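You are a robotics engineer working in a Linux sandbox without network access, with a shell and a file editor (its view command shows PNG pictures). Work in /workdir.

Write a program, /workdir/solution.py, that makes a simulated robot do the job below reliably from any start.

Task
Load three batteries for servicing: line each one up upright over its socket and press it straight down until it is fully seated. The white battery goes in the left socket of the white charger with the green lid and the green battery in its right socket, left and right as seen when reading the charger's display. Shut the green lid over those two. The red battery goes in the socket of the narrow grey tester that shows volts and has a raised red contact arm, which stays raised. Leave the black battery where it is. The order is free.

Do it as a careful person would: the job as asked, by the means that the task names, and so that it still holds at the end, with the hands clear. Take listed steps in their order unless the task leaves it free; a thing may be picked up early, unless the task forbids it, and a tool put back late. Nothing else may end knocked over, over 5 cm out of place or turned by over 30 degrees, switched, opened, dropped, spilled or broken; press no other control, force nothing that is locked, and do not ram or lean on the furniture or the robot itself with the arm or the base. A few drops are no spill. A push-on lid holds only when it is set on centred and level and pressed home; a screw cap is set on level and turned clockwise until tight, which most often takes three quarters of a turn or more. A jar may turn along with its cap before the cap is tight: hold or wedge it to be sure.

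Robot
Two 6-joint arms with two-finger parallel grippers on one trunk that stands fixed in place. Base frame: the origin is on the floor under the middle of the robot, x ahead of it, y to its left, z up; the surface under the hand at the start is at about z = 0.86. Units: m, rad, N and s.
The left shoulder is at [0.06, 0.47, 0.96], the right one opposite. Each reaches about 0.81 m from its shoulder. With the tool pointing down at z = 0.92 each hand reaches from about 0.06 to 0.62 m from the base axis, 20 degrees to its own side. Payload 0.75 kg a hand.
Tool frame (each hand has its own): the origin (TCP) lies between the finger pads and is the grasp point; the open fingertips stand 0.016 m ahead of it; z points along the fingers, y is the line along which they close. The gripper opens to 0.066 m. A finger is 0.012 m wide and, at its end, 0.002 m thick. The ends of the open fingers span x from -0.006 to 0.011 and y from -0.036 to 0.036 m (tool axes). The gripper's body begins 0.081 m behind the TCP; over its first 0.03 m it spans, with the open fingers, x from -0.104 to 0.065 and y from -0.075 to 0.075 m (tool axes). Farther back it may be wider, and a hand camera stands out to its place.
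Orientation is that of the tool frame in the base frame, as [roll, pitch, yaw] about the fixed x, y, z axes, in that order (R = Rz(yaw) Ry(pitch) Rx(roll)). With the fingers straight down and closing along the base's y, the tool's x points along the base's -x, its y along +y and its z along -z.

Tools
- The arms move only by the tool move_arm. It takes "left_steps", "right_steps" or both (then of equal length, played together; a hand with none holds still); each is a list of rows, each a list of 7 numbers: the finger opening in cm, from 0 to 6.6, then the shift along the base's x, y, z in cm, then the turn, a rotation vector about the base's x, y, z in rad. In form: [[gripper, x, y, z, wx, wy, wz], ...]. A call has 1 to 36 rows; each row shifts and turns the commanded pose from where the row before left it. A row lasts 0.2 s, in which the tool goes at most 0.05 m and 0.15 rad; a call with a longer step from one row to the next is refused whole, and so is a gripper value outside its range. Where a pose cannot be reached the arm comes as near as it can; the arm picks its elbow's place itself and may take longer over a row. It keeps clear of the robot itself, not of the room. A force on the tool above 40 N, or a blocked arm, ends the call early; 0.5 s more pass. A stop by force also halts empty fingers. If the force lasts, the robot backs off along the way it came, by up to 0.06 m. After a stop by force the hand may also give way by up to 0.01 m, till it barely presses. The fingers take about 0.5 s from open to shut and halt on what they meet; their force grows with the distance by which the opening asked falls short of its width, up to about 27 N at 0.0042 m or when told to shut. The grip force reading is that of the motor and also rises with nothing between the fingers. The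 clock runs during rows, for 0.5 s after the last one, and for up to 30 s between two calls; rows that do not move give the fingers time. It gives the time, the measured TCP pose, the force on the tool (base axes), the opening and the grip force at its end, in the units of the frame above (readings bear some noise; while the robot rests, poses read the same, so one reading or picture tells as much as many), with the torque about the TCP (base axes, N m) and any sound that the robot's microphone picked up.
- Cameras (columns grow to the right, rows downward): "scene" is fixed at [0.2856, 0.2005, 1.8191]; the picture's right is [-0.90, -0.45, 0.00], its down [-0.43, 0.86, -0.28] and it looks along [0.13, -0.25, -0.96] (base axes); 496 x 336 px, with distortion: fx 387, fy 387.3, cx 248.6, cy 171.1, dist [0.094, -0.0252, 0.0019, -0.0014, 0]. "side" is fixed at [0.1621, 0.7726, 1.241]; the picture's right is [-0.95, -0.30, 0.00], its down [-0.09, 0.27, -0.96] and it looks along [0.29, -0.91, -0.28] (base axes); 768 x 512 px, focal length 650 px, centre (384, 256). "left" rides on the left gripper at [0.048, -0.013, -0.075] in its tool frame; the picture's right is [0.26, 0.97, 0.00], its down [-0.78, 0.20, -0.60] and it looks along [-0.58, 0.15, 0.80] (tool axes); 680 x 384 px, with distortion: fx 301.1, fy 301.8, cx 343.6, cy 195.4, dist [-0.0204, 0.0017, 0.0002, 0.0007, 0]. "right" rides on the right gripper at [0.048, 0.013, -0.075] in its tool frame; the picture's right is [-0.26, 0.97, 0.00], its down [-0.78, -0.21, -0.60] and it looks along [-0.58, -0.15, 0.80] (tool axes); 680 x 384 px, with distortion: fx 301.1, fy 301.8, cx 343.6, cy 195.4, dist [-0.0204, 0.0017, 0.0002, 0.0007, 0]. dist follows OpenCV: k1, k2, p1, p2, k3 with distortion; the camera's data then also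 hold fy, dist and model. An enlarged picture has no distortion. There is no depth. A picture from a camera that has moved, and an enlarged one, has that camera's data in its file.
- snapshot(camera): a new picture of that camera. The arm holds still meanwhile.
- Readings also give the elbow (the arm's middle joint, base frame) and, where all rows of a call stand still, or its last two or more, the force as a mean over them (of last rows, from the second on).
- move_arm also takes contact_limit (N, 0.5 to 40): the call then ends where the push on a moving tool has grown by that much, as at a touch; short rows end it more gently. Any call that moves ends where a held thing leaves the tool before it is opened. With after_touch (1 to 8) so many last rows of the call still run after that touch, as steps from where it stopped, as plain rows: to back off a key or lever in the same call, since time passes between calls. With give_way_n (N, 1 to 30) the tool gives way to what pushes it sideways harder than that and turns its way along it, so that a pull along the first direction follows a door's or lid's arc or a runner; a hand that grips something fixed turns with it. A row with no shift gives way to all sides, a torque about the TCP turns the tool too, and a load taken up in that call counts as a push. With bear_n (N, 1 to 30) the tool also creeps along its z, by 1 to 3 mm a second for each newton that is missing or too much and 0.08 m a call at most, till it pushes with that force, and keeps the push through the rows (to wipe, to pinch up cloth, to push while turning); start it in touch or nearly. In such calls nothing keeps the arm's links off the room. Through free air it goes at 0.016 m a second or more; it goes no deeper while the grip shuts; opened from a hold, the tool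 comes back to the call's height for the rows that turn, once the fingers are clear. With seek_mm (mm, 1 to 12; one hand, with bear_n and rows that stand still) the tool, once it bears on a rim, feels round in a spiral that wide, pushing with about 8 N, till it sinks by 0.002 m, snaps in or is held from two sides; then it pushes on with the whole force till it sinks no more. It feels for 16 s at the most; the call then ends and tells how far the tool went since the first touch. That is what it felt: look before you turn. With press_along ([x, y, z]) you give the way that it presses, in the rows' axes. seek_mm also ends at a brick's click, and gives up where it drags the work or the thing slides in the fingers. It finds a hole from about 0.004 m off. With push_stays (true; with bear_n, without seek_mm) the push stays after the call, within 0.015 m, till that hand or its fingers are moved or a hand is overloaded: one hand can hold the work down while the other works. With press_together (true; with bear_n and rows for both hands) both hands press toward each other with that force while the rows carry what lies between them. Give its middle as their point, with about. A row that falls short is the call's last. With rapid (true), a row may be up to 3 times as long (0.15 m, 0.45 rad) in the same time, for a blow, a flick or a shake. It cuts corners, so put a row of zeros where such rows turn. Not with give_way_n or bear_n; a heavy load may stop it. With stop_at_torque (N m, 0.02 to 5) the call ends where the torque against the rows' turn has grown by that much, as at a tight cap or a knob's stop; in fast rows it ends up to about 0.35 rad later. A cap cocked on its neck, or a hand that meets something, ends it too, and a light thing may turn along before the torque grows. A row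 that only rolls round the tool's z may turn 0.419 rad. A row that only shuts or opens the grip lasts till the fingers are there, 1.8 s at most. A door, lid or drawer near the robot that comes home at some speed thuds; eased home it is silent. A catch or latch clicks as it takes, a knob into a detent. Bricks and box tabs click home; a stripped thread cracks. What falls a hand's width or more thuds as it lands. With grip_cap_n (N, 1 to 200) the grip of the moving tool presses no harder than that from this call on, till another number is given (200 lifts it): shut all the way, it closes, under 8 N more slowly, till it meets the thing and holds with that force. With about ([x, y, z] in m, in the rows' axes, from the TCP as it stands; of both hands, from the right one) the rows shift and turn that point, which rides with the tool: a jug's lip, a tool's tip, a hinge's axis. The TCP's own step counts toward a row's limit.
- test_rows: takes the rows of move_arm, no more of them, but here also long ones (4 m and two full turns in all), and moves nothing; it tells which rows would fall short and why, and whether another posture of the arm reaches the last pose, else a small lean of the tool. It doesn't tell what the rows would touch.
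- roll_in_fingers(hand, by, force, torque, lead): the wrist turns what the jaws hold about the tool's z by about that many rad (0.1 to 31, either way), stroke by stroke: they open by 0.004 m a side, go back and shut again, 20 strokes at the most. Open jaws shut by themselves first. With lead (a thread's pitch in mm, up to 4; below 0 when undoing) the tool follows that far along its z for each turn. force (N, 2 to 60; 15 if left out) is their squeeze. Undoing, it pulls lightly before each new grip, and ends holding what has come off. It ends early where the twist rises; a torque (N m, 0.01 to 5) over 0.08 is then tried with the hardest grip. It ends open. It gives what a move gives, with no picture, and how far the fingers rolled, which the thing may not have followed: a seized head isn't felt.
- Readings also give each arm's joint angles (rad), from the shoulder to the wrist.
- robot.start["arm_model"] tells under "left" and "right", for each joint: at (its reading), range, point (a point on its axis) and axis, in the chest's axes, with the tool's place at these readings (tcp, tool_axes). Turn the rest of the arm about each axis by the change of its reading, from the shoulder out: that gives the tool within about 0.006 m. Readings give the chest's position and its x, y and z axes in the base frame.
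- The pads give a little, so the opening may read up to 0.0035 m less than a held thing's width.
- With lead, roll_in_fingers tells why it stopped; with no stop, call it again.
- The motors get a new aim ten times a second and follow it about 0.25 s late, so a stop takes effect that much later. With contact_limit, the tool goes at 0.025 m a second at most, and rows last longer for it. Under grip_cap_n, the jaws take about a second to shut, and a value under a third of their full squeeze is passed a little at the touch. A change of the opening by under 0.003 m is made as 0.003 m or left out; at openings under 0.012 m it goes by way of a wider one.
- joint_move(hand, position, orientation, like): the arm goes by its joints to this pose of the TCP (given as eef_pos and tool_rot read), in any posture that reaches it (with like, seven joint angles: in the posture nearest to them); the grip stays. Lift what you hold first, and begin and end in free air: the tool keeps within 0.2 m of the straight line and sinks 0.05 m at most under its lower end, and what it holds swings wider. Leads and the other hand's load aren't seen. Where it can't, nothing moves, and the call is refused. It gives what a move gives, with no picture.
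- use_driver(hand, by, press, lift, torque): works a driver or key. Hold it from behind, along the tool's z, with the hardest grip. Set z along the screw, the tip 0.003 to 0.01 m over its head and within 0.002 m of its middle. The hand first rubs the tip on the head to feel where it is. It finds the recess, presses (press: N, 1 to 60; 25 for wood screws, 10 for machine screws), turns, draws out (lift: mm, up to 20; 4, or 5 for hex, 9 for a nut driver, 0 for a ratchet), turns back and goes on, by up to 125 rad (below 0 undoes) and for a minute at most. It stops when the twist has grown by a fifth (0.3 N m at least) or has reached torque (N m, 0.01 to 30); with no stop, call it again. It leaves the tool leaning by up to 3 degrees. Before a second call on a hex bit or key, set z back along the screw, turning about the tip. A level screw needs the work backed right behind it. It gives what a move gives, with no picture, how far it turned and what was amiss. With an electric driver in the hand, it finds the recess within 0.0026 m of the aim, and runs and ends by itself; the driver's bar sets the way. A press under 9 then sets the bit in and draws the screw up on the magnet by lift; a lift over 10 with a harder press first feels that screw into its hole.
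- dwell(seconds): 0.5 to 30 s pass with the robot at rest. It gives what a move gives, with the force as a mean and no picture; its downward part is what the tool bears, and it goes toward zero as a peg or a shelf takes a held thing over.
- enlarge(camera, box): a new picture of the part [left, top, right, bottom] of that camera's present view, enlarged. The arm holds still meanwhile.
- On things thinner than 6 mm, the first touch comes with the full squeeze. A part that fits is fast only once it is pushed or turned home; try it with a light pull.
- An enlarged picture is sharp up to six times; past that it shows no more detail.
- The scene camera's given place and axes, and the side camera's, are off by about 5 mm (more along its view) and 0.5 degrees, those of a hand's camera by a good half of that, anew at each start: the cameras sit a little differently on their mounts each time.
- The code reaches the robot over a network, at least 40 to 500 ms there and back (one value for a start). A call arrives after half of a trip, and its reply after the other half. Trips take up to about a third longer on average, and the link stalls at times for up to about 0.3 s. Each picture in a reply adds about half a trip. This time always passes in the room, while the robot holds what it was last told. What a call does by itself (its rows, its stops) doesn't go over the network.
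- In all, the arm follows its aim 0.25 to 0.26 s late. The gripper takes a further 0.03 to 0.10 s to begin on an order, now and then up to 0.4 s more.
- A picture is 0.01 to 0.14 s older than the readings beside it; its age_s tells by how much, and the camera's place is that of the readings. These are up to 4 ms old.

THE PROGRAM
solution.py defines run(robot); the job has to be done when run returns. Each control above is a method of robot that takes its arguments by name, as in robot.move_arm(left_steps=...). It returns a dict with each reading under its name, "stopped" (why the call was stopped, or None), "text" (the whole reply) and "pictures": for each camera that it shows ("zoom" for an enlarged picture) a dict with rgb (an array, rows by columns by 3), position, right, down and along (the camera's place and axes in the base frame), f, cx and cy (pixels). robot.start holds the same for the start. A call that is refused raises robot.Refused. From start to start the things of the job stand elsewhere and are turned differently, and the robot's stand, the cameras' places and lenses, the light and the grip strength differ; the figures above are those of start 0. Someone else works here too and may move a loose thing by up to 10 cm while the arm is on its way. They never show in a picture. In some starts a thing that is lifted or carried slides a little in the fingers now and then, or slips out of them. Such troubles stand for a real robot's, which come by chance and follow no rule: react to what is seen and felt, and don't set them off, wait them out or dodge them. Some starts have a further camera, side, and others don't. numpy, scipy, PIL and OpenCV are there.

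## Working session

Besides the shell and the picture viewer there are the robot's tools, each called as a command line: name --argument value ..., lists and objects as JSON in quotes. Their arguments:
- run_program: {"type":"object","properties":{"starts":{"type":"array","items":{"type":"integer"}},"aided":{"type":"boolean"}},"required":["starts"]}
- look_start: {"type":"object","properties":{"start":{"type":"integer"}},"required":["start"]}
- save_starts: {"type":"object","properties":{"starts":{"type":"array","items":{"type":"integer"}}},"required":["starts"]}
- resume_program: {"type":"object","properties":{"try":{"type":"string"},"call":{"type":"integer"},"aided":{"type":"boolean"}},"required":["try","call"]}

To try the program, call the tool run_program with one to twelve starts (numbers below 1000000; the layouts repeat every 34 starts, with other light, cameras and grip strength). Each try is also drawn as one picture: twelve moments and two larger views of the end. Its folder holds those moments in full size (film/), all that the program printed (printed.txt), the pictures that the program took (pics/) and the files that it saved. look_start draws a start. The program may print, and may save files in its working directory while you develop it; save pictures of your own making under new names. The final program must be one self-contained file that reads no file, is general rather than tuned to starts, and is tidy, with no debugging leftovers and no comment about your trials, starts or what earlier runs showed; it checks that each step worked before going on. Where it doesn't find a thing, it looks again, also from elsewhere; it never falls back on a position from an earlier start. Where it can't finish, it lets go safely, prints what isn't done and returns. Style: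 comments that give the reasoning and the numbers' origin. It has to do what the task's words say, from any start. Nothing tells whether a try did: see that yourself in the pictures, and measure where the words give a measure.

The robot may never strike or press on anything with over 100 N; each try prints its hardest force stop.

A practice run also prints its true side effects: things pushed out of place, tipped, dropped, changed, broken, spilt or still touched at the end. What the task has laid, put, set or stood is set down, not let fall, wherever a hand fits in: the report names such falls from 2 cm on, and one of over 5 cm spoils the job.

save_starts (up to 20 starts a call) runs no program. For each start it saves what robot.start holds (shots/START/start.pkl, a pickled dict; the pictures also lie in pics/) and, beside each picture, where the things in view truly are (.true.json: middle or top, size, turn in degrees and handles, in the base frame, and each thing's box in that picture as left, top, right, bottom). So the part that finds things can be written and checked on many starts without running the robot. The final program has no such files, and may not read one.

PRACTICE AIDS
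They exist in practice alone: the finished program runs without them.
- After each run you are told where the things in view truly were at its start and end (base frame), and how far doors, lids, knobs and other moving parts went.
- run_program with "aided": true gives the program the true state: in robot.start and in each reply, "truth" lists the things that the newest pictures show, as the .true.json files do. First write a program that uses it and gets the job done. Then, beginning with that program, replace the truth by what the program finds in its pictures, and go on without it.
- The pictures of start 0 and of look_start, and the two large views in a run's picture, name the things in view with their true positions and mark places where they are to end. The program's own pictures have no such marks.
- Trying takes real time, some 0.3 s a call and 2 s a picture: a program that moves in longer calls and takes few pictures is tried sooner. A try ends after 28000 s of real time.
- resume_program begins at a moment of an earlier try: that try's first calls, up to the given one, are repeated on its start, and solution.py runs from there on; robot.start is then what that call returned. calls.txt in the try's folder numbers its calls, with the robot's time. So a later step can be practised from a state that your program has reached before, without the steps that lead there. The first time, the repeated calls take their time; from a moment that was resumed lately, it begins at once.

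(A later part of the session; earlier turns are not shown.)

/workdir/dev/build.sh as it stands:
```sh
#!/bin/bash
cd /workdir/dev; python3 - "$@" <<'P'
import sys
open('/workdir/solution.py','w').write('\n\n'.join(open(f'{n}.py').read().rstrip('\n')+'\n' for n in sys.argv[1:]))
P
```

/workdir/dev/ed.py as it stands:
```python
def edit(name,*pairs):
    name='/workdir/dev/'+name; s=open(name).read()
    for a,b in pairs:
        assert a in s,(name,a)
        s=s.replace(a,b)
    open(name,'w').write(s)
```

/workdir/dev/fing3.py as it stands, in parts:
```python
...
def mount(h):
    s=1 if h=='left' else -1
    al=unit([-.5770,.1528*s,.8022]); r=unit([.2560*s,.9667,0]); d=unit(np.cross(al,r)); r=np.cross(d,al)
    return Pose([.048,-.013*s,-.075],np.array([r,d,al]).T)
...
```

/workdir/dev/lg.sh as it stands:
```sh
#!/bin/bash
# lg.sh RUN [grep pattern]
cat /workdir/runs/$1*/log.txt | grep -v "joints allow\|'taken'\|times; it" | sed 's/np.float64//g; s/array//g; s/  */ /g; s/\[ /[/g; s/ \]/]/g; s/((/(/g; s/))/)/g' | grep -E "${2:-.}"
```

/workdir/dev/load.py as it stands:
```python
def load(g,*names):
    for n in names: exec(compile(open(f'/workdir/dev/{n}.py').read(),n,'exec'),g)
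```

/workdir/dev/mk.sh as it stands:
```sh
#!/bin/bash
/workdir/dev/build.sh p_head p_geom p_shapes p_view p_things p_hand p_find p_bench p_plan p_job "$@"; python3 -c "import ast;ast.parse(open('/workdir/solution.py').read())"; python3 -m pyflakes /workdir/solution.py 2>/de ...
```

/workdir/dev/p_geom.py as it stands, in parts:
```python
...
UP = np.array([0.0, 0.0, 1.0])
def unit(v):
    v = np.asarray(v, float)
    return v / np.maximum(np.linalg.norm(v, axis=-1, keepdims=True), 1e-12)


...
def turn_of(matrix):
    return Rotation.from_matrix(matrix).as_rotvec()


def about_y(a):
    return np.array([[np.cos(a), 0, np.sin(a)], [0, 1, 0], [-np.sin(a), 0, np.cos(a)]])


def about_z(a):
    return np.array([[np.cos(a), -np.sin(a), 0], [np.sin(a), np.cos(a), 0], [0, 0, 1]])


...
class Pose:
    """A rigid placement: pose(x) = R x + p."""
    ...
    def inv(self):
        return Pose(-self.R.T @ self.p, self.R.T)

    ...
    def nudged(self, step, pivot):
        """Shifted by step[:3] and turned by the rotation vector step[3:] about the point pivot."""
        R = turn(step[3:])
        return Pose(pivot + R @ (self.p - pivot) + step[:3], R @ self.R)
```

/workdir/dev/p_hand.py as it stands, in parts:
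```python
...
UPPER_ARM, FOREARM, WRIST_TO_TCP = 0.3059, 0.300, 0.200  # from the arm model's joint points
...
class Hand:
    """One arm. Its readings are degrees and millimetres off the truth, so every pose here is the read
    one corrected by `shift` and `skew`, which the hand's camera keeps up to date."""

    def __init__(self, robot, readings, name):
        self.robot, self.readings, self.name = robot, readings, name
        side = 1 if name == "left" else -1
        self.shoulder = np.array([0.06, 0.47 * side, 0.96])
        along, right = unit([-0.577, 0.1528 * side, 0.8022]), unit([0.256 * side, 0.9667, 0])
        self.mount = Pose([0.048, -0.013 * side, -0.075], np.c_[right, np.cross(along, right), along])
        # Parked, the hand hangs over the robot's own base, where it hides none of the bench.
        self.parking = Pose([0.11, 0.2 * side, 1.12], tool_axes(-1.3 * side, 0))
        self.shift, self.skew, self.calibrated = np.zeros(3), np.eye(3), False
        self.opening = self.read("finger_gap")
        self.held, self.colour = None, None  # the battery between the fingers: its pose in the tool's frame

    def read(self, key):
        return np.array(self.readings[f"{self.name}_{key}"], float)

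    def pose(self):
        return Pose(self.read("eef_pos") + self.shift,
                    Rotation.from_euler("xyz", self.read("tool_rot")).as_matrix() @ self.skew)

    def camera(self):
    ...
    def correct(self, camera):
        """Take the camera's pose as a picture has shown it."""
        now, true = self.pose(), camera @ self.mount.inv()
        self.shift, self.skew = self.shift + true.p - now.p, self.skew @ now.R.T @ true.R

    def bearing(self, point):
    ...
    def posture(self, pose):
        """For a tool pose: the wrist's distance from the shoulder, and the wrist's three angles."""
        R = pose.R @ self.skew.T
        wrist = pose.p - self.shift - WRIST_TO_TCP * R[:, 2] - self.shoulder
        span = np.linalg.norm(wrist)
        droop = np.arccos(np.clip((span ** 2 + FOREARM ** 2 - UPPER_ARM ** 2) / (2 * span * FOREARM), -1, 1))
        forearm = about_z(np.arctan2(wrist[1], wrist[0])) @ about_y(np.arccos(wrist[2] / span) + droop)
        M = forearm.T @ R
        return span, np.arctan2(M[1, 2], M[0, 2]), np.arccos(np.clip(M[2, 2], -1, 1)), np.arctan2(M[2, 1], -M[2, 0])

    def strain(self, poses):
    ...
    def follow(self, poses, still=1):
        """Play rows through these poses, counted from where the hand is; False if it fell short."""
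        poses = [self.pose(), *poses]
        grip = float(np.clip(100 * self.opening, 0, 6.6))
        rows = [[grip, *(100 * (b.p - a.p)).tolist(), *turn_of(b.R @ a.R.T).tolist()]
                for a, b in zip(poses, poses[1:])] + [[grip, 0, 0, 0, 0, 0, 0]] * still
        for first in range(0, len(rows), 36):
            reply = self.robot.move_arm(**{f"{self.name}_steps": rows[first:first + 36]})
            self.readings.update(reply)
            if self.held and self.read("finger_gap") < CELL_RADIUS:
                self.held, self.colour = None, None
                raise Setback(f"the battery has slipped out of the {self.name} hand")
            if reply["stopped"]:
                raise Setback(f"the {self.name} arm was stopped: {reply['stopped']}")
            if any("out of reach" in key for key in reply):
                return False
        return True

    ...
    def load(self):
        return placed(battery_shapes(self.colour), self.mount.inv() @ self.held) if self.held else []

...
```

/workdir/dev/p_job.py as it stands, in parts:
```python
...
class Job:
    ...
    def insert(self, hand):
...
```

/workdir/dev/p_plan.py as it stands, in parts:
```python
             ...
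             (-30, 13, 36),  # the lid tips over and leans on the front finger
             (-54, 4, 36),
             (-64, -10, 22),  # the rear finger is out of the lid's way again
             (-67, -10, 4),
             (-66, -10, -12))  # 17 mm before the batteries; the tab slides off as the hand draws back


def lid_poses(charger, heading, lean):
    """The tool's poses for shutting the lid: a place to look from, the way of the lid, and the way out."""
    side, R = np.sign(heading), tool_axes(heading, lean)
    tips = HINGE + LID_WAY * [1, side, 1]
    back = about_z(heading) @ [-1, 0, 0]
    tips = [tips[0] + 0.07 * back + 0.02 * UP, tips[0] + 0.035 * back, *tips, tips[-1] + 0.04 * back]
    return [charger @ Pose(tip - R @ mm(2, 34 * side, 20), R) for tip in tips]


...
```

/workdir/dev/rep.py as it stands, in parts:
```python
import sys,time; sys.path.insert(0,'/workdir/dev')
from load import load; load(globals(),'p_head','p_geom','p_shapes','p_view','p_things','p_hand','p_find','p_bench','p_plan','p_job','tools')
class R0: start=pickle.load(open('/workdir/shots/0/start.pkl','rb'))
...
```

```bash
cd /workdir; cat dev/ed.py; cat > /tmp/e1.py <<'E'
import sys; sys.path.insert(0,'/workdir/dev')
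from ed import edit
edit('p_hand',
('''    """One arm. Its readings are degrees and millimetres off the truth, so every pose here is the read
    one corrected by `shift` and `skew`, which the hand's camera keeps up to date."""''',
'''    """One arm. Its joints lie up to 4 degrees off their readings, so every pose here is the read one
    corrected by the joints' `offsets` and by `shift`, which the hand's camera keeps up to date."""'''),
('self.shift, self.skew, self.calibrated = np.zeros(3), np.eye(3), False','self.offsets, self.shift, self.calibrated = np.zeros(6), np.zeros(3), False'),
('''    def pose(self):
        return Pose(self.read("eef_pos") + self.shift,
                    Rotation.from_euler("xyz", self.read("tool_rot")).as_matrix() @ self.skew)
''','''    def forearm(self, reading):
        """For a pose as it is read: the way from shoulder to wrist, and the forearm's axes (z along it)."""
        wrist = reading.p - WRIST_TO_TCP * reading.R[:, 2] - self.shoulder
        span = np.linalg.norm(wrist)
        droop = np.arccos(np.clip((span ** 2 + FOREARM ** 2 - UPPER_ARM ** 2) / (2 * span * FOREARM), -1, 1))
        return wrist, about_z(np.arctan2(wrist[1], wrist[0])) @ about_y(np.arccos(wrist[2] / span) + droop)

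    def levers(self, reading):
        """How far the tool shifts and turns for a radian at each of the six joints."""
        wrist, axes = self.forearm(reading)
        across, along, tool = axes[:, 1], axes[:, 2], reading.R[:, 2]
        turns = np.array([UP, across, across, along, unit(np.cross(along, tool)), tool])
        pivots = self.shoulder + np.array([0 * UP, 0 * UP, wrist - FOREARM * along, wrist, wrist, wrist])
        return np.hstack([np.cross(turns, reading.p - pivots), turns]).T

    def error(self, reading):
        return self.levers(reading) @ self.offsets + [*self.shift, 0, 0, 0]

    def reading(self):
        return Pose(self.read("eef_pos"), Rotation.from_euler("xyz", self.read("tool_rot")).as_matrix())

    def as_read(self, pose):
        """What the readings will be when the tool has this pose."""
        return pose.nudged(-self.error(pose), pose.p)

    def pose(self):
        reading = self.reading()
        return reading.nudged(self.error(reading), reading.p)
'''),
('''        """Take the camera's pose as a picture has shown it."""
        now, true = self.pose(), camera @ self.mount.inv()
        self.shift, self.skew = self.shift + true.p - now.p, self.skew @ now.R.T @ true.R
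''','''        """Take the camera's pose as a picture has shown it. The turn is put down to the joints, and the
        shift to the scene camera, by which all places were found."""
        now, true = self.pose(), camera @ self.mount.inv()
        self.offsets = self.offsets + np.linalg.lstsq(self.levers(self.reading()),
                                                      [0, 0, 0, *turn_of(true.R @ now.R.T)], rcond=0.01)[0]
        self.shift = self.shift + true.p - self.pose().p
'''),
('''        R = pose.R @ self.skew.T
        wrist = pose.p - self.shift - WRIST_TO_TCP * R[:, 2] - self.shoulder
        span = np.linalg.norm(wrist)
        droop = np.arccos(np.clip((span ** 2 + FOREARM ** 2 - UPPER_ARM ** 2) / (2 * span * FOREARM), -1, 1))
        forearm = about_z(np.arctan2(wrist[1], wrist[0])) @ about_y(np.arccos(wrist[2] / span) + droop)
        M = forearm.T @ R
        return span, np.arctan2(M[1, 2], M[0, 2]), np.arccos(np.clip(M[2, 2], -1, 1)), np.arctan2(M[2, 1], -M[2, 0])
''','''        reading = self.as_read(pose)
        wrist, axes = self.forearm(reading)
        M = axes.T @ reading.R
        return (np.linalg.norm(wrist), np.arctan2(M[1, 2], M[0, 2]), np.arccos(np.clip(M[2, 2], -1, 1)),
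                np.arctan2(M[2, 1], -M[2, 0]))
'''),
('        poses = [self.pose(), *poses]\n        grip','        poses = [self.as_read(pose) for pose in (self.pose(), *poses)]\n        grip'))
edit('p_plan',
('''             (-54, 4, 36),
             (-64, -10, 22),  # the rear finger is out of the lid's way again
             (-67, -10, 4),
             (-66, -10, -12))  # 17 mm before the batteries; the tab slides off as the hand draws back
''','''             (-54, 4, 36),
             (-65, -10, 22),  # the rear finger is out of the lid's way again
             (-73, -10, 6),  # from here on 18 mm under the tab's edge, which would wedge on a finger
             (-77, -10, -7),  # that did not follow its arc
             (-79, -10, -19))
'''),
('tips[-1] + 0.04 * back]','tips[-1] + 0.02 * back]'))
E
python3 /tmp/e1.py; dev/mk.sh p_debug; cat > /tmp/t.py <<'E'
exec(open('/workdir/dev/rep.py').read())
j=Job(R0); h=j.hands[1]
import pickle
for o in pickle.load(open('/tmp/sights.pkl','rb'))[::9]:
    h=j.hands[o['hand']=='right']; print(np.linalg.svd(h.levers(Pose(o['rp'],o['rR'])))[1].round(3))
t=time.time(); 
for i in range(1000): h.posture(h.parking)
print(time.time()-t)
E
python3 /tmp/t.py
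```

```text
def edit(name,*pairs):
    name='/workdir/dev/'+name; s=open(name).read()
    for a,b in pairs:
        assert a in s,(name,a)
        s=s.replace(a,b)
    open(name,'w').write(s)Traceback (most recent call last):
  File "/tmp/e1.py", line 3, in <module>
    edit('p_hand',
    ~~~~^^^^^^^^^^
    ('''    """One arm. Its readings are degrees and millimetres off the truth, so every pose here is the read
    ^^^^^^^^^^^^^^^^^^^^^^^^^^^^^^^^^^^^^^^^^^^^^^^^^^^^^^^^^^^^^^^^^^^^^^^^^^^^^^^^^^^^^^^^^^^^^^^^^^^^^^^^^^
    ...<58 lines>...
    '''),
    ^^^^^
    ('        poses = [self.pose(), *poses]\n        grip','        poses = [self.as_read(pose) for pose in (self.pose(), *poses)]\n        grip'))
    ^^^^^^^^^^^^^^^^^^^^^^^^^^^^^^^^^^^^^^^^^^^^^^^^^^^^^^^^^^^^^^^^^^^^^^^^^^^^^^^^^^^^^^^^^^^^^^^^^^^^^^^^^^^^^^^^^^^^^^^^^^^^^^^^^^^^^^^^^^^^^^^
  File "/workdir/dev/ed.py", line 2, in edit
    name='/workdir/dev/'+name; s=open(name).read()
                                 ~~~~^^^^^^
FileNotFoundError: [Errno 2] No such file or directory: '/workdir/dev/p_hand'
Traceback (most recent call last):
  File "/tmp/t.py", line 5, in <module>
    h=j.hands[o['hand']=='right']; print(np.linalg.svd(h.levers(Pose(o['rp'],o['rR'])))[1].round(3))
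                                                       ^^^^^^^^
AttributeError: 'Hand' object has no attribute 'levers'
```

```bash
cd /workdir; sed -i "s#name='/workdir/dev/'+name;#name='/workdir/dev/'+name.removesuffix('.py')+'.py';#" dev/ed.py; python3 /tmp/e1.py; dev/mk.sh p_debug; python3 /tmp/t.py; grep -n skew solution.py
```

```text
[1.818 1.461 1.04  0.386 0.307 0.094]
[1.844 1.482 1.049 0.373 0.299 0.103]
[1.852 1.497 1.059 0.369 0.278 0.101]
[1.836 1.495 1.033 0.361 0.29  0.114]
[1.85  1.476 1.065 0.385 0.317 0.084]
[1.838 1.522 1.095 0.365 0.263 0.093]
[1.845 1.497 1.046 0.365 0.283 0.108]
[1.845 1.522 1.013 0.324 0.193 0.138]
[1.803 1.44  1.042 0.341 0.25  0.142]
0.17063164710998535
1019:# its side edge between the fingers, askew: the rear finger tips it, and the front one bears it down.
```

run_program --starts '[39,109,214,320,425,531,638,742,851,961]' --aided true

```text
start 39: the program ran to its end; ended at 405 s after 241 calls; force stops 0; side effects: none; picture: runs/015_start39/film.png
truly, at the start (base frame, m): rechargeable battery middle [0.457, 0.023, 0.885], turned -178.0 degrees; battery charger first well top [0.57, 0.03, 0.882], turned -90.0 degrees; rechargeable battery middle [0.378, -0.053, 0.885], turned 53.0 degrees; battery charger second well top [0.57, -0.03, 0.882], turned -90.0 degrees; battery charger lid middle [0.619, 0.0, 0.97], turned to 100.2 degrees (shut 0.0, open 105.0); alkaline battery middle [0.5, 0.254, 0.885], turned -140.0 degrees; battery tester well top [0.47, 0.17, 0.882], turned -90.0 degrees; alkaline battery middle [0.34, -0.02, 0.885], turned 90.0 degrees; battery tester contact lid middle [0.518, 0.17, 0.97], turned to 100.1 degrees (shut 0.0, open 105.0); battery tester test button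 middle [0.432, 0.142, 0.885], slid to -0.0 (shut 0.0, open 0.003); light bulb middle [0.408, -0.24, 0.917], turned 90.0 degrees; battery tester middle [0.45, 0.17, 0.898], turned -90.0 degrees; light bulb middle [0.408, -0.335, 0.917], turned 90.0 degrees; drive eraser start button middle [0.653, 0.23, 1.003], slid to -0.0 (shut 0.0, open 0.003); bulb stand middle [0.408, -0.335, 0.871], turned -90.0 degrees; battery charger middle [0.55, 0.0, 0.896], turned -90.0 degrees
truly, at the end (base frame, m): rechargeable battery middle [0.568, 0.032, 0.907], turned 173.0 degrees; battery charger first well top [0.57, 0.03, 0.882], turned -90.0 degrees; rechargeable battery middle [0.568, -0.03, 0.907], turned 3.0 degrees; battery charger second well top [0.57, -0.03, 0.882], turned -90.0 degrees; battery charger lid middle [0.578, 0.0, 0.937], turned to 0.4 degrees (shut 0.0, open 105.0); alkaline battery middle [0.471, 0.169, 0.907], turned -111.0 degrees; battery tester well top [0.47, 0.17, 0.882], turned -90.0 degrees; light bulb middle [0.408, -0.24, 0.917], turned 90.0 degrees; alkaline battery middle [0.34, -0.02, 0.885], turned 90.0 degrees; light bulb middle [0.408, -0.335, 0.917], turned 90.0 degrees; bulb stand middle [0.408, -0.335, 0.871], turned -90.0 degrees; battery tester test button middle [0.432, 0.142, 0.885], slid to -0.0 (shut 0.0, open 0.003); battery tester middle [0.45, 0.17, 0.898], turned -90.0 degrees; battery tester contact lid middle [0.518, 0.17, 0.97], turned to 100.3 degrees (shut 0.0, open 105.0)
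truly, parts that move: battery charger lid turns from 0 (shut) to 105 (open) degrees: 100.2 at the start, 0.4 to 101.3 on the way, 0.4 at the end; battery tester contact lid turns from 0 (shut) to 105 (open) degrees: 100.1 at the start, 100.1 to 100.3 on the way, 100.3 at the end; battery tester test button slides from 0 (shut) to 3 (open) mm: -0 at the start, -0 to -0 on the way, -0 at the end; drive eraser start button slides from 0 (shut) to 3 (open) mm: -0 at the start, -0 to -0 on the way, -0 at the end; drive eraser drawer slides from 0 (shut) to 170 (open) mm: 0 at the start, 0 to 0 on the way, 0 at the end; bulb tester test button slides from 0 (shut) to 3 (open) mm: -0 at the start, -0 to -0 on the way, -0 at the end
the charger is not where it was

start 109: the program ran to its end; ended at 433 s after 239 calls; force stops 0; side effects: none; picture: runs/015_start109/film.png
truly, at the start (base frame, m): rechargeable battery middle [0.439, -0.029, 0.885], turned 90.0 degrees; battery charger first well top [0.57, -0.02, 0.882], turned -90.0 degrees; rechargeable battery middle [0.464, -0.237, 0.885], turned 96.0 degrees; battery charger second well top [0.57, -0.08, 0.882], turned -90.0 degrees; battery charger lid middle [0.619, -0.05, 0.97], turned to 100.2 degrees (shut 0.0, open 105.0); alkaline battery middle [0.432, 0.217, 0.885], turned -142.0 degrees; battery tester well top [0.47, 0.12, 0.882], turned -90.0 degrees; light bulb middle [0.408, -0.29, 0.917], turned 90.0 degrees; alkaline battery middle [0.34, -0.07, 0.885], turned 90.0 degrees; battery tester test button middle [0.432, 0.092, 0.885], slid to -0.0 (shut 0.0, open 0.003); battery tester contact lid middle [0.518, 0.12, 0.97], turned to 100.1 degrees (shut 0.0, open 105.0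); battery tester middle [0.45, 0.12, 0.898], turned -90.0 degrees; light bulb middle [0.408, -0.385, 0.917], turned 90.0 degrees; bulb stand middle [0.408, -0.385, 0.871], turned -90.0 degrees; battery charger middle [0.55, -0.05, 0.896], turned -90.0 degrees; light bulb middle [0.408, -0.48, 0.917], turned 90.0 degrees
truly, at the end (base frame, m): rechargeable battery middle [0.569, -0.021, 0.907], turned 32.0 degrees; battery charger first well top [0.57, -0.021, 0.882], turned -90.0 degrees; rechargeable battery middle [0.569, -0.082, 0.907], turned 164.0 degrees; battery charger second well top [0.57, -0.081, 0.882], turned -90.0 degrees; battery charger lid middle [0.578, -0.05, 0.937], turned to 0.4 degrees (shut 0.0, open 105.0); alkaline battery middle [0.471, 0.119, 0.907], turned -126.0 degrees; battery tester well top [0.47, 0.12, 0.882], turned -90.0 degrees; battery charger middle [0.55, -0.051, 0.896], turned -90.0 degrees; battery charger cord middle [0.756, -0.145, 0.889]; light bulb middle [0.408, -0.29, 0.917], turned 90.0 degrees; battery tester contact lid middle [0.518, 0.12, 0.97], turned to 100.3 degrees (shut 0.0, open 105.0); alkaline battery middle [0.34, -0.07, 0.885], turned 90.0 degrees; battery tester test button middle [0.432, 0.092, 0.885], slid to -0.0 (shut 0.0, open 0.003); bulb tester middle [0.638, -0.37, 0.891], turned -90.0 degrees; battery tester middle [0.45, 0.12, 0.898], turned -90.0 degrees; bulb tester test button middle [0.583, -0.41, 0.903], slid to -0.0 (shut 0.0, open 0.003)
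truly, parts that move: battery charger lid turns from 0 (shut) to 105 (open) degrees: 100.2 at the start, 0.4 to 105 on the way, 0.4 at the end; battery tester test button slides from 0 (shut) to 3 (open) mm: -0 at the start, -0 to -0 on the way, -0 at the end; battery tester contact lid turns from 0 (shut) to 105 (open) degrees: 100.1 at the start, 100.1 to 100.3 on the way, 100.3 at the end; bulb tester test button slides from 0 (shut) to 3 (open) mm: -0 at the start, -0 to -0 on the way, -0 at the end; drive eraser start button slides from 0 (shut) to 3 (open) mm: -0 at the start, -0 to -0 on the way, -0 at the end; drive eraser drawer slides from 0 (shut) to 170 (open) mm: 0 at the start, 0 to 0 on the way, 0 at the end
the charger is not where it was
the charger is not where it was
the charger is not where it was
the charger is not where it was
the charger is not where it was

start 214: the program ran to its end; ended at 366 s after 228 calls; force stops 0; side effects: none; picture: runs/015_start214/film.png
truly, at the start (base frame, m): rechargeable battery middle [0.358, -0.021, 0.885], turned 37.0 degrees; battery charger first well top [0.57, -0.02, 0.882], turned -90.0 degrees; rechargeable battery middle [0.411, -0.22, 0.885], turned 21.0 degrees; battery charger second well top [0.57, -0.08, 0.882], turned -90.0 degrees; battery charger lid middle [0.619, -0.05, 0.97], turned to 100.2 degrees (shut 0.0, open 105.0); alkaline battery middle [0.361, 0.249, 0.885], turned 6.0 degrees; battery tester well top [0.47, 0.12, 0.882], turned -90.0 degrees; alkaline battery middle [0.34, -0.07, 0.885], turned 90.0 degrees; battery tester test button middle [0.432, 0.092, 0.885], slid to -0.0 (shut 0.0, open 0.003); battery tester contact lid middle [0.518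, 0.12, 0.97], turned to 100.1 degrees (shut 0.0, open 105.0); battery tester middle [0.45, 0.12, 0.898], turned -90.0 degrees; light bulb middle [0.408, -0.29, 0.917], turned 90.0 degrees; light bulb middle [0.408, -0.385, 0.917], turned 90.0 degrees; hard drive middle [0.378, 0.435, 0.873], turned -90.0 degrees; bulb stand middle [0.408, -0.385, 0.871], turned -90.0 degrees; drive eraser start button middle [0.653, 0.18, 1.003], slid to -0.0 (shut 0.0, open 0.003)
truly, at the end (base frame, m): rechargeable battery middle [0.569, -0.019, 0.907], turned 72.0 degrees; battery charger first well top [0.57, -0.02, 0.882], turned -90.0 degrees; rechargeable battery middle [0.568, -0.081, 0.907], turned 91.0 degrees; battery charger second well top [0.57, -0.08, 0.882], turned -90.0 degrees; battery charger lid middle [0.578, -0.05, 0.937], turned to 0.4 degrees (shut 0.0, open 105.0); alkaline battery middle [0.471, 0.119, 0.907], turned 23.0 degrees; battery tester well top [0.47, 0.12, 0.882], turned -90.0 degrees; alkaline battery middle [0.34, -0.07, 0.885], turned 90.0 degrees; light bulb middle [0.408, -0.29, 0.917], turned 90.0 degrees; light bulb middle [0.408, -0.385, 0.917], turned 90.0 degrees; battery tester test button middle [0.432, 0.092, 0.885], slid to -0.0 (shut 0.0, open 0.003); bulb stand middle [0.408, -0.385, 0.871], turned -90.0 degrees; battery tester middle [0.45, 0.12, 0.898], turned -90.0 degrees; light bulb middle [0.408, -0.48, 0.917], turned 90.0 degrees; battery tester contact lid middle [0.518, 0.12, 0.97], turned to 100.3 degrees (shut 0.0, open 105.0)
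truly, parts that move: battery charger lid turns from 0 (shut) to 105 (open) degrees: 100.2 at the start, 0.4 to 101.1 on the way, 0.4 at the end; battery tester test button slides from 0 (shut) to 3 (open) mm: -0 at the start, -0 to -0 on the way, -0 at the end; battery tester contact lid turns from 0 (shut) to 105 (open) degrees: 100.1 at the start, 100.1 to 100.3 on the way, 100.3 at the end; drive eraser start button slides from 0 (shut) to 3 (open) mm: -0 at the start, -0 to -0 on the way, -0 at the end; drive eraser drawer slides from 0 (shut) to 170 (open) mm: 0 at the start, 0 to 0 on the way, 0 at the end; bulb tester test button slides from 0 (shut) to 3 (open) mm: -0 at the start, -0 to -0 on the way, -0 at the end
the charger is not where it was

start 320: the program ran to its end; ended at 348 s after 207 calls; force stops 0; side effects: none; picture: runs/015_start320/film.png
truly, at the start (base frame, m): rechargeable battery middle [0.465, -0.004, 0.885], turned -108.0 degrees; battery charger first well top [0.57, -0.07, 0.882], turned -90.0 degrees; rechargeable battery middle [0.364, -0.15, 0.885], turned -170.0 degrees; battery charger second well top [0.57, -0.13, 0.882], turned -90.0 degrees; battery charger lid middle [0.619, -0.1, 0.97], turned to 100.2 degrees (shut 0.0, open 105.0); alkaline battery middle [0.471, 0.184, 0.885], turned -53.0 degrees; battery tester well top [0.47, 0.07, 0.882], turned -90.0 degrees; alkaline battery middle [0.34, -0.12, 0.885], turned 90.0 degrees; light bulb middle [0.408, -0.34, 0.917], turned 90.0 degrees; battery tester test button middle [0.432, 0.042, 0.885], slid to -0.0 (shut 0.0, open 0.003); battery tester contact lid middle [0.518, 0.07, 0.97], turned to 100.1 degrees (shut 0.0, open 105.0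); battery tester middle [0.45, 0.07, 0.898], turned -90.0 degrees; light bulb middle [0.408, -0.435, 0.917], turned 90.0 degrees; battery charger middle [0.55, -0.1, 0.896], turned -90.0 degrees; bulb stand middle [0.408, -0.435, 0.871], turned -90.0 degrees; hard drive middle [0.378, 0.385, 0.873], turned -90.0 degrees
truly, at the end (base frame, m): rechargeable battery middle [0.569, -0.069, 0.907], turned -171.0 degrees; battery charger first well top [0.57, -0.07, 0.882], turned -90.0 degrees; rechargeable battery middle [0.568, -0.132, 0.907], turned 56.0 degrees; battery charger second well top [0.57, -0.13, 0.882], turned -90.0 degrees; battery charger lid middle [0.578, -0.1, 0.937], turned to 0.4 degrees (shut 0.0, open 105.0); alkaline battery middle [0.468, 0.072, 0.907], turned -38.0 degrees; battery tester well top [0.47, 0.07, 0.882], turned -90.0 degrees; alkaline battery middle [0.34, -0.12, 0.885], turned 90.0 degrees; light bulb middle [0.408, -0.34, 0.917], turned 90.0 degrees; hard drive middle [0.378, 0.385, 0.873], turned -90.0 degrees; light bulb middle [0.408, -0.435, 0.917], turned 90.0 degrees; battery tester test button middle [0.432, 0.042, 0.885], slid to -0.0 (shut 0.0, open 0.003)
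truly, parts that move: battery charger lid turns from 0 (shut) to 105 (open) degrees: 100.2 at the start, 0.4 to 101 on the way, 0.4 at the end; battery tester test button slides from 0 (shut) to 3 (open) mm: -0 at the start, -0 to -0 on the way, -0 at the end; battery tester contact lid turns from 0 (shut) to 105 (open) degrees: 100.1 at the start, 100.1 to 100.6 on the way, 100.6 at the end; drive eraser start button slides from 0 (shut) to 3 (open) mm: -0 at the start, -0 to -0 on the way, -0 at the end; drive eraser drawer slides from 0 (shut) to 170 (open) mm: 0 at the start, 0 to 0 on the way, 0 at the end

start 425: the program ran to its end; ended at 342 s after 207 calls; force stops 0; side effects: none; picture: runs/015_start425/film.png
truly, at the start (base frame, m): rechargeable battery middle [0.417, -0.024, 0.885], turned 153.0 degrees; battery charger first well top [0.57, -0.07, 0.882], turned -90.0 degrees; rechargeable battery middle [0.378, -0.143, 0.885], turned -94.0 degrees; battery charger second well top [0.57, -0.13, 0.882], turned -90.0 degrees; battery charger lid middle [0.619, -0.1, 0.97], turned to 100.2 degrees (shut 0.0, open 105.0); alkaline battery middle [0.422, 0.227, 0.885], turned -32.0 degrees; battery tester well top [0.47, 0.07, 0.882], turned -90.0 degrees; alkaline battery middle [0.34, -0.12, 0.885], turned 90.0 degrees; light bulb middle [0.408, -0.34, 0.917], turned 90.0 degrees; battery tester contact lid middle [0.518, 0.07, 0.97], turned to 100.1 degrees (shut 0.0, open 105.0); battery tester test button middle [0.432, 0.042, 0.885], slid to -0.0 (shut 0.0, open 0.003); battery tester middle [0.45, 0.07, 0.898], turned -90.0 degrees; light bulb middle [0.408, -0.435, 0.917], turned 90.0 degrees; battery charger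 middle [0.55, -0.1, 0.896], turned -90.0 degrees; bulb stand middle [0.408, -0.435, 0.871], turned -90.0 degrees; hard drive middle [0.378, 0.385, 0.873], turned -90.0 degrees
truly, at the end (base frame, m): rechargeable battery middle [0.568, -0.071, 0.907], turned 118.0 degrees; battery charger first well top [0.57, -0.07, 0.882], turned -90.0 degrees; rechargeable battery middle [0.568, -0.13, 0.907], turned 138.0 degrees; battery charger second well top [0.57, -0.13, 0.882], turned -90.0 degrees; battery charger lid middle [0.578, -0.1, 0.937], turned to 0.4 degrees (shut 0.0, open 105.0); alkaline battery middle [0.467, 0.072, 0.907], turned -7.0 degrees; battery tester well top [0.469, 0.07, 0.882], turned -90.0 degrees; alkaline battery middle [0.34, -0.12, 0.885], turned 90.0 degrees; light bulb middle [0.408, -0.34, 0.917], turned 90.0 degrees; hard drive middle [0.378, 0.385, 0.873], turned -90.0 degrees; light bulb middle [0.408, -0.435, 0.917], turned 90.0 degrees; battery tester test button middle [0.431, 0.042, 0.885], slid to -0.0 (shut 0.0, open 0.003); battery tester middle [0.449, 0.07, 0.898], turned -90.0 degrees
truly, parts that move: battery charger lid turns from 0 (shut) to 105 (open) degrees: 100.2 at the start, 0.4 to 101.1 on the way, 0.4 at the end; battery tester contact lid turns from 0 (shut) to 105 (open) degrees: 100.1 at the start, 100.1 to 105 on the way, 105 at the end; battery tester test button slides from 0 (shut) to 3 (open) mm: -0 at the start, -0 to -0 on the way, -0 at the end; bulb tester test button slides from 0 (shut) to 3 (open) mm: -0 at the start, -0 to -0 on the way, -0 at the end; drive eraser start button slides from 0 (shut) to 3 (open) mm: -0 at the start, -0 to -0 on the way, -0 at the end; drive eraser drawer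 slides from 0 (shut) to 170 (open) mm: 0 at the start, 0 to 0 on the way, 0 at the end

start 531: the program ran to its end; ended at 382 s after 208 calls; force stops 0; side effects: none; picture: runs/015_start531/film.png
truly, at the start (base frame, m): rechargeable battery middle [0.417, -0.084, 0.885], turned -40.0 degrees; battery charger first well top [0.57, -0.07, 0.882], turned -90.0 degrees; rechargeable battery middle [0.394, -0.155, 0.885], turned 2.0 degrees; battery charger second well top [0.57, -0.13, 0.882], turned -90.0 degrees; battery charger lid middle [0.619, -0.1, 0.97], turned to 100.2 degrees (shut 0.0, open 105.0); alkaline battery middle [0.488, 0.222, 0.885], turned -114.0 degrees; battery tester well top [0.47, 0.07, 0.882], turned -90.0 degrees; alkaline battery middle [0.34, -0.12, 0.885], turned 90.0 degrees; battery tester test button middle [0.432, 0.042, 0.885], slid to -0.0 (shut 0.0, open 0.003); battery tester contact lid middle [0.518, 0.07, 0.97], turned to 100.1 degrees (shut 0.0, open 105.0); battery tester middle [0.45, 0.07, 0.898], turned -90.0 degrees; light bulb middle [0.408, -0.34, 0.917], turned 90.0 degrees; battery charger middle [0.55, -0.1, 0.896], turned -90.0 degrees; light bulb middle [0.408, -0.435, 0.917], turned 90.0 degrees; drive eraser start button middle [0.653, 0.13, 1.003], slid to -0.0 (shut 0.0, open 0.003); hard drive middle [0.378, 0.385, 0.873], turned -90.0 degrees
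truly, at the end (base frame, m): rechargeable battery middle [0.568, -0.072, 0.907], turned -40.0 degrees; battery charger first well top [0.57, -0.07, 0.882], turned -90.0 degrees; rechargeable battery middle [0.568, -0.131, 0.907], turned 2.0 degrees; battery charger second well top [0.57, -0.13, 0.882], turned -90.0 degrees; battery charger lid middle [0.577, -0.1, 0.937], turned to 0.4 degrees (shut 0.0, open 105.0); alkaline battery middle [0.471, 0.07, 0.907], turned -99.0 degrees; battery tester well top [0.47, 0.07, 0.882], turned -90.0 degrees; alkaline battery middle [0.34, -0.12, 0.885], turned 90.0 degrees; light bulb middle [0.408, -0.34, 0.917], turned 90.0 degrees; hard drive middle [0.378, 0.385, 0.873], turned -90.0 degrees; light bulb middle [0.408, -0.435, 0.917], turned 90.0 degrees; battery tester test button middle [0.432, 0.042, 0.885], slid to -0.0 (shut 0.0, open 0.003)
truly, parts that move: battery charger lid turns from 0 (shut) to 105 (open) degrees: 100.2 at the start, 0.4 to 101.1 on the way, 0.4 at the end; battery tester test button slides from 0 (shut) to 3 (open) mm: -0 at the start, -0 to -0 on the way, -0 at the end; battery tester contact lid turns from 0 (shut) to 105 (open) degrees: 100.1 at the start, 100.1 to 100.3 on the way, 100.3 at the end; drive eraser start button slides from 0 (shut) to 3 (open) mm: -0 at the start, -0 to -0 on the way, -0 at the end; drive eraser drawer slides from 0 (shut) to 170 (open) mm: 0 at the start, 0 to 0 on the way, 0 at the end; bulb tester test button slides from 0 (shut) to 3 (open) mm: -0 at the start, -0 to -0 on the way, -0 at the end

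start 638: the program ran to its end; ended at 411 s after 222 calls; force stops 0; side effects: none; picture: runs/015_start638/film.png
truly, at the start (base frame, m): rechargeable battery middle [0.361, -0.11, 0.885], turned -145.0 degrees; battery charger first well top [0.57, -0.12, 0.882], turned -90.0 degrees; rechargeable battery middle [0.366, -0.223, 0.885], turned 27.0 degrees; battery charger second well top [0.57, -0.18, 0.882], turned -90.0 degrees; battery charger lid middle [0.619, -0.15, 0.97], turned to 100.2 degrees (shut 0.0, open 105.0); alkaline battery middle [0.373, 0.201, 0.885], turned -60.0 degrees; battery tester well top [0.47, 0.02, 0.882], turned -90.0 degrees; alkaline battery middle [0.34, -0.17, 0.885], turned 90.0 degrees; battery tester contact lid middle [0.518, 0.02, 0.97], turned to 100.1 degrees (shut 0.0, open 105.0); battery tester test button middle [0.432, -0.008, 0.885], slid to -0.0 (shut 0.0, open 0.003); battery tester middle [0.45, 0.02, 0.898], turned -90.0 degrees; light bulb middle [0.408, -0.39, 0.917], turned 90.0 degrees; battery charger middle [0.55, -0.15, 0.896], turned -90.0 degrees; hard drive middle [0.378, 0.335, 0.873], turned -90.0 degrees; light bulb middle [0.408, -0.485, 0.917], turned 90.0 degrees; drive eraser start button middle [0.653, 0.08, 1.003], slid to -0.0 (shut 0.0, open 0.003)
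truly, at the end (base frame, m): rechargeable battery middle [0.568, -0.12, 0.907], turned 171.0 degrees; battery charger first well top [0.57, -0.12, 0.882], turned -90.0 degrees; rechargeable battery middle [0.568, -0.181, 0.907], turned -39.0 degrees; battery charger second well top [0.57, -0.18, 0.882], turned -90.0 degrees; battery charger lid middle [0.578, -0.15, 0.937], turned to 0.4 degrees (shut 0.0, open 105.0); alkaline battery middle [0.468, 0.022, 0.907], turned -92.0 degrees; battery tester well top [0.47, 0.02, 0.882], turned -90.0 degrees; alkaline battery middle [0.34, -0.17, 0.885], turned 90.0 degrees; light bulb middle [0.408, -0.39, 0.917], turned 90.0 degrees; hard drive middle [0.378, 0.335, 0.873], turned -90.0 degrees
truly, parts that move: battery charger lid turns from 0 (shut) to 105 (open) degrees: 100.2 at the start, 0.4 to 101.2 on the way, 0.4 at the end; battery tester contact lid turns from 0 (shut) to 105 (open) degrees: 100.1 at the start, 100.1 to 100.5 on the way, 100.5 at the end; battery tester test button slides from 0 (shut) to 3 (open) mm: -0 at the start, -0 to -0 on the way, -0 at the end; drive eraser start button slides from 0 (shut) to 3 (open) mm: -0 at the start, -0 to -0 on the way, -0 at the end; drive eraser drawer slides from 0 (shut) to 170 (open) mm: 0 at the start, 0 to 0 on the way, 0 at the end; bulb tester test button slides from 0 (shut) to 3 (open) mm: -0 at the start, -0 to -0 on the way, -0 at the end

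start 742: the program ran to its end; ended at 328 s after 208 calls; force stops 0; side effects: none; picture: runs/015_start742/film.png
truly, at the start (base frame, m): rechargeable battery middle [0.47, -0.037, 0.885], turned -31.0 degrees; battery charger first well top [0.62, -0.07, 0.882], turned -90.0 degrees; rechargeable battery middle [0.485, -0.164, 0.885], turned -31.0 degrees; battery charger second well top [0.62, -0.13, 0.882], turned -90.0 degrees; battery charger lid middle [0.669, -0.1, 0.97], turned to 100.2 degrees (shut 0.0, open 105.0); alkaline battery middle [0.432, 0.291, 0.885], turned -109.0 degrees; battery tester well top [0.52, 0.07, 0.882], turned -90.0 degrees; alkaline battery middle [0.39, -0.12, 0.885], turned 90.0 degrees; battery tester test button middle [0.482, 0.042, 0.885], slid to -0.0 (shut 0.0, open 0.003); battery tester contact lid middle [0.568, 0.07, 0.97], turned to 100.1 degrees (shut 0.0, open 105.0); battery tester middle [0.5, 0.07, 0.898], turned -90.0 degrees; light bulb middle [0.458, -0.34, 0.917], turned 90.0 degrees; hard drive middle [0.428, 0.385, 0.873], turned -90.0 degrees; battery charger middle [0.6, -0.1, 0.896], turned -90.0 degrees; light bulb middle [0.458, -0.435, 0.917], turned 90.0 degrees; drive eraser start button middle [0.703, 0.13, 1.003], slid to -0.0 (shut 0.0, open 0.003)
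truly, at the end (base frame, m): rechargeable battery middle [0.619, -0.071, 0.907], turned -41.0 degrees; battery charger first well top [0.62, -0.07, 0.882], turned -90.0 degrees; rechargeable battery middle [0.62, -0.129, 0.907], turned -46.0 degrees; battery charger second well top [0.62, -0.13, 0.882], turned -90.0 degrees; battery charger lid middle [0.628, -0.1, 0.937], turned to 0.4 degrees (shut 0.0, open 105.0); alkaline battery middle [0.518, 0.073, 0.907], turned -132.0 degrees; battery tester well top [0.52, 0.07, 0.882], turned -90.0 degrees; alkaline battery middle [0.39, -0.12, 0.885], turned 90.0 degrees; light bulb middle [0.458, -0.34, 0.917], turned 90.0 degrees
truly, parts that move: battery charger lid turns from 0 (shut) to 105 (open) degrees: 100.2 at the start, 0.4 to 100.7 on the way, 0.4 at the end; battery tester test button slides from 0 (shut) to 3 (open) mm: -0 at the start, -0 to -0 on the way, -0 at the end; battery tester contact lid turns from 0 (shut) to 105 (open) degrees: 100.1 at the start, 100.1 to 101.9 on the way, 101.9 at the end; drive eraser start button slides from 0 (shut) to 3 (open) mm: -0 at the start, -0 to -0 on the way, -0 at the end; drive eraser drawer slides from 0 (shut) to 170 (open) mm: 0 at the start, 0 to 0 on the way, 0 at the end; bulb tester test button slides from 0 (shut) to 3 (open) mm: -0 at the start, -0 to -0 on the way, -0 at the end

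start 851: the program ran to its end; ended at 376 s after 228 calls; force stops 0; side effects: none; picture: runs/015_start851/film.png
truly, at the start (base frame, m): rechargeable battery middle [0.438, 0.026, 0.885], turned 162.0 degrees; battery charger first well top [0.57, 0.03, 0.882], turned -90.0 degrees; rechargeable battery middle [0.388, -0.128, 0.885], turned -116.0 degrees; battery charger second well top [0.57, -0.03, 0.882], turned -90.0 degrees; battery charger lid middle [0.619, 0.0, 0.97], turned to 100.2 degrees (shut 0.0, open 105.0); alkaline battery middle [0.469, 0.338, 0.885], turned 104.0 degrees; battery tester well top [0.47, 0.17, 0.882], turned -90.0 degrees; alkaline battery middle [0.34, -0.02, 0.885], turned 90.0 degrees; battery tester contact lid middle [0.518, 0.17, 0.97], turned to 100.1 degrees (shut 0.0, open 105.0); light bulb middle [0.408, -0.24, 0.917], turned 90.0 degrees; battery tester test button middle [0.432, 0.142, 0.885], slid to -0.0 (shut 0.0, open 0.003); battery tester middle [0.45, 0.17, 0.898], turned -90.0 degrees; light bulb middle [0.408, -0.335, 0.917], turned 90.0 degrees; battery charger middle [0.55, 0.0, 0.896], turned -90.0 degrees; drive eraser start button middle [0.653, 0.23, 1.003], slid to -0.0 (shut 0.0, open 0.003); bulb stand middle [0.408, -0.335, 0.871], turned -90.0 degrees
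truly, at the end (base frame, m): rechargeable battery middle [0.571, 0.03, 0.907], turned 171.0 degrees; battery charger first well top [0.57, 0.03, 0.882], turned -90.0 degrees; rechargeable battery middle [0.568, -0.032, 0.907], turned -125.0 degrees; battery charger second well top [0.57, -0.03, 0.882], turned -90.0 degrees; battery charger lid middle [0.578, 0.0, 0.937], turned to 0.4 degrees (shut 0.0, open 105.0); alkaline battery middle [0.471, 0.17, 0.907], turned 103.0 degrees; battery tester well top [0.47, 0.17, 0.882], turned -90.0 degrees; battery charger middle [0.55, 0.0, 0.896], turned -90.0 degrees; battery charger cord middle [0.756, -0.095, 0.889]; light bulb middle [0.408, -0.24, 0.917], turned 90.0 degrees; battery tester contact lid middle [0.518, 0.17, 0.97], turned to 100.2 degrees (shut 0.0, open 105.0); alkaline battery middle [0.34, -0.02, 0.885], turned 90.0 degrees; battery tester test button middle [0.432, 0.142, 0.885], slid to -0.0 (shut 0.0, open 0.003); battery tester middle [0.45, 0.17, 0.898], turned -90.0 degrees; bulb tester middle [0.638, -0.32, 0.891], turned -90.0 degrees; bulb tester test button middle [0.583, -0.36, 0.903], slid to -0.0 (shut 0.0, open 0.003)
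truly, parts that move: battery charger lid turns from 0 (shut) to 105 (open) degrees: 100.2 at the start, 0.4 to 101.8 on the way, 0.4 at the end; battery tester contact lid turns from 0 (shut) to 105 (open) degrees: 100.1 at the start, 100.1 to 100.2 on the way, 100.2 at the end; battery tester test button slides from 0 (shut) to 3 (open) mm: -0 at the start, -0 to -0 on the way, -0 at the end; drive eraser start button slides from 0 (shut) to 3 (open) mm: -0 at the start, -0 to -0 on the way, -0 at the end; drive eraser drawer slides from 0 (shut) to 170 (open) mm: 0 at the start, 0 to 0 on the way, 0 at the end; bulb tester test button slides from 0 (shut) to 3 (open) mm: -0 at the start, -0 to -0 on the way, -0 at the end
the charger is not where it was
the charger is not where it was
the charger is not where it was
the charger is not where it was
the charger is not where it was

start 961: the program ran to its end; ended at 381 s after 212 calls; force stops 0; side effects: none; picture: runs/015_start961/film.png
truly, at the start (base frame, m): rechargeable battery middle [0.365, 0.02, 0.885], turned 99.0 degrees; battery charger first well top [0.57, -0.02, 0.882], turned -90.0 degrees; rechargeable battery middle [0.454, -0.111, 0.885], turned -179.0 degrees; battery charger second well top [0.57, -0.08, 0.882], turned -90.0 degrees; battery charger lid middle [0.619, -0.05, 0.97], turned to 100.2 degrees (shut 0.0, open 105.0); alkaline battery middle [0.375, 0.332, 0.885], turned 77.0 degrees; battery tester well top [0.47, 0.12, 0.882], turned -90.0 degrees; alkaline battery middle [0.34, -0.07, 0.885], turned 90.0 degrees; battery tester test button middle [0.432, 0.092, 0.885], slid to -0.0 (shut 0.0, open 0.003); battery tester contact lid middle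 [0.518, 0.12, 0.97], turned to 100.1 degrees (shut 0.0, open 105.0); light bulb middle [0.408, -0.29, 0.917], turned 90.0 degrees; battery tester middle [0.45, 0.12, 0.898], turned -90.0 degrees; light bulb middle [0.408, -0.385, 0.917], turned 90.0 degrees; battery charger middle [0.55, -0.05, 0.896], turned -90.0 degrees; bulb stand middle [0.408, -0.385, 0.871], turned -90.0 degrees; drive eraser start button middle [0.653, 0.18, 1.003], slid to -0.0 (shut 0.0, open 0.003)
truly, at the end (base frame, m): rechargeable battery middle [0.568, -0.022, 0.907], turned 82.0 degrees; battery charger first well top [0.57, -0.02, 0.882], turned -90.0 degrees; rechargeable battery middle [0.568, -0.081, 0.907], turned 165.0 degrees; battery charger second well top [0.57, -0.08, 0.882], turned -90.0 degrees; battery charger lid middle [0.578, -0.05, 0.937], turned to 0.4 degrees (shut 0.0, open 105.0); alkaline battery middle [0.468, 0.121, 0.907], turned 2.0 degrees; battery tester well top [0.47, 0.12, 0.882], turned -90.0 degrees; alkaline battery middle [0.34, -0.07, 0.885], turned 90.0 degrees; light bulb middle [0.408, -0.29, 0.917], turned 90.0 degrees; light bulb middle [0.408, -0.385, 0.917], turned 90.0 degrees; battery tester test button middle [0.432, 0.092, 0.885], slid to -0.0 (shut 0.0, open 0.003); hard drive middle [0.378, 0.435, 0.873], turned -90.0 degrees; battery tester middle [0.45, 0.12, 0.898], turned -90.0 degrees; bulb stand middle [0.408, -0.385, 0.871], turned -90.0 degrees
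truly, parts that move: battery charger lid turns from 0 (shut) to 105 (open) degrees: 100.2 at the start, 0.4 to 101.3 on the way, 0.4 at the end; battery tester test button slides from 0 (shut) to 3 (open) mm: -0 at the start, -0 to -0 on the way, -0 at the end; battery tester contact lid turns from 0 (shut) to 105 (open) degrees: 100.1 at the start, 100.1 to 100.6 on the way, 100.6 at the end; drive eraser start button slides from 0 (shut) to 3 (open) mm: -0 at the start, -0 to -0 on the way, -0 at the end; bulb tester test button slides from 0 (shut) to 3 (open) mm: -0 at the start, -0 to -0 on the way, -0 at the end; drive eraser drawer slides from 0 (shut) to 170 (open) mm: 0 at the start, 0 to 0 on the way, 0 at the end
```

```bash
cd /workdir; cp solution.py dev/good_015.py; for s in 39 109 214 851; do echo == $s; dev/lg.sh 015_start$s 'SETBACK|!!|sight .* charger 0.[0-6]|mount' | cut -c1-200; done; echo; for s in 320 425 531 638 742 961; do echo == $s; dev/lg.sh 015_start$s '!!|sight .* 0.[0-6][0-9]/' | cut -c1-200; done
```

```text
== 39
[8] mount left 0.86/145 d=[-0.8 -0.3 3.6] r=[0.2 0.2 -0.3]
[63] mount right 0.77/134 d=[0. 0.4 -3.3] r=[-0. -0.1 0.2]
[84] sight right charger 0.63/158 d=[0.4 -0.1 0.1] r=[-0. -0.1 -0.1]
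[101] sight right charger 0.62/149 d=[-0.3 -0. 0.3] r=[0. 0. -0.]
[221] !! move_arm None {'heard': 'thud'}
[238] sight SETBACK the charger is not where it was 0.26/145
== 109
[10] mount right 0.77/142 d=[-1.3 3.1 1.5] r=[-0. 0. 0.1]
[56] !! move_arm None {'right hand out of reach, approached as far as the arm can': "row 1 (row 1: the arm can't take that pose from this posture; short by 0.0 m and 0.052 rad)"}
[85] sight right charger 0.60/166 d=[1. -0.7 -0.7] r=[0. -0. 0.1]
[119] mount left 0.86/140 d=[5.9 2.5 1.9] r=[-0.1 -0.1 0.3]
[166] sight right charger 0.67/211 d=[-0.3 -0.6 0.1] r=[0. 0.1 -0.1]
[198] !! move_arm None {'heard': 'thud'}
[216] sight SETBACK the charger is not where it was 0.37/127
[222] sight SETBACK the charger is not where it was 0.34/140
[227] sight SETBACK the charger is not where it was 0.25/163
[233] sight SETBACK the charger is not where it was 0.34/141
[239] sight SETBACK the charger is not where it was 0.36/135
== 214
[10] mount right 0.80/141 d=[0.8 0.4 1.5] r=[0.2 -0.2 -0.1]
[87] sight right charger 0.69/179 d=[0.1 0.2 0.] r=[-0. -0.1 0.]
[130] mount left 0.85/143 d=[-2. 0.7 2.1] r=[-0. -0. -0.1]
[225] sight SETBACK the charger is not where it was 0.26/169
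== 851
[7] mount left 0.88/139 d=[-2. 1.4 -0.2] r=[0.2 0. -0.3]
[53] mount right 0.77/139 d=[-0.2 -1.2 0.3] r=[0.2 0.3 -0.1]
[76] sight right charger 0.66/165 d=[0.2 -0.1 -0.] r=[-0.1 -0.1 -0.1]
[204] sight SETBACK the charger is not where it was 0.25/145
[210] sight SETBACK the charger is not where it was 0.25/145
[216] sight SETBACK the charger is not where it was 0.25/147
[222] sight SETBACK the charger is not where it was 0.26/147
[228] sight SETBACK the charger is not where it was 0.25/148

== 320
[193] !! move_arm None {'heard': 'thud'}
== 425
[155] sight right charger 0.65/230 d=[-3.1 -1.2 -1.9] r=[-0.4 0.4 -0.8]
[158] sight right charger 0.68/220 d=[0.4 -0.2 0.5] r=[0.1 -0.3 0.2]
== 531
[183] !! move_arm None {'heard': 'thud, thud'}
== 638
[93] sight right charger 0.69/201 d=[-0. -0.3 -0.2] r=[0. -0. -0.1]
[172] sight right charger 0.66/195 d=[-0. 0.2 0.1] r=[-0.6 0.3 -0.6]
[176] sight right charger 0.68/225 d=[0.1 -0.4 -0.9] r=[0.1 -0. 0.2]
[208] !! move_arm None {'heard': 'thud'}
== 742
== 961
[79] sight right charger 0.63/144 d=[0.3 -0.2 -0.1] r=[-0. -0.1 -0.1]
[198] !! move_arm None {'heard': 'thud'}
```

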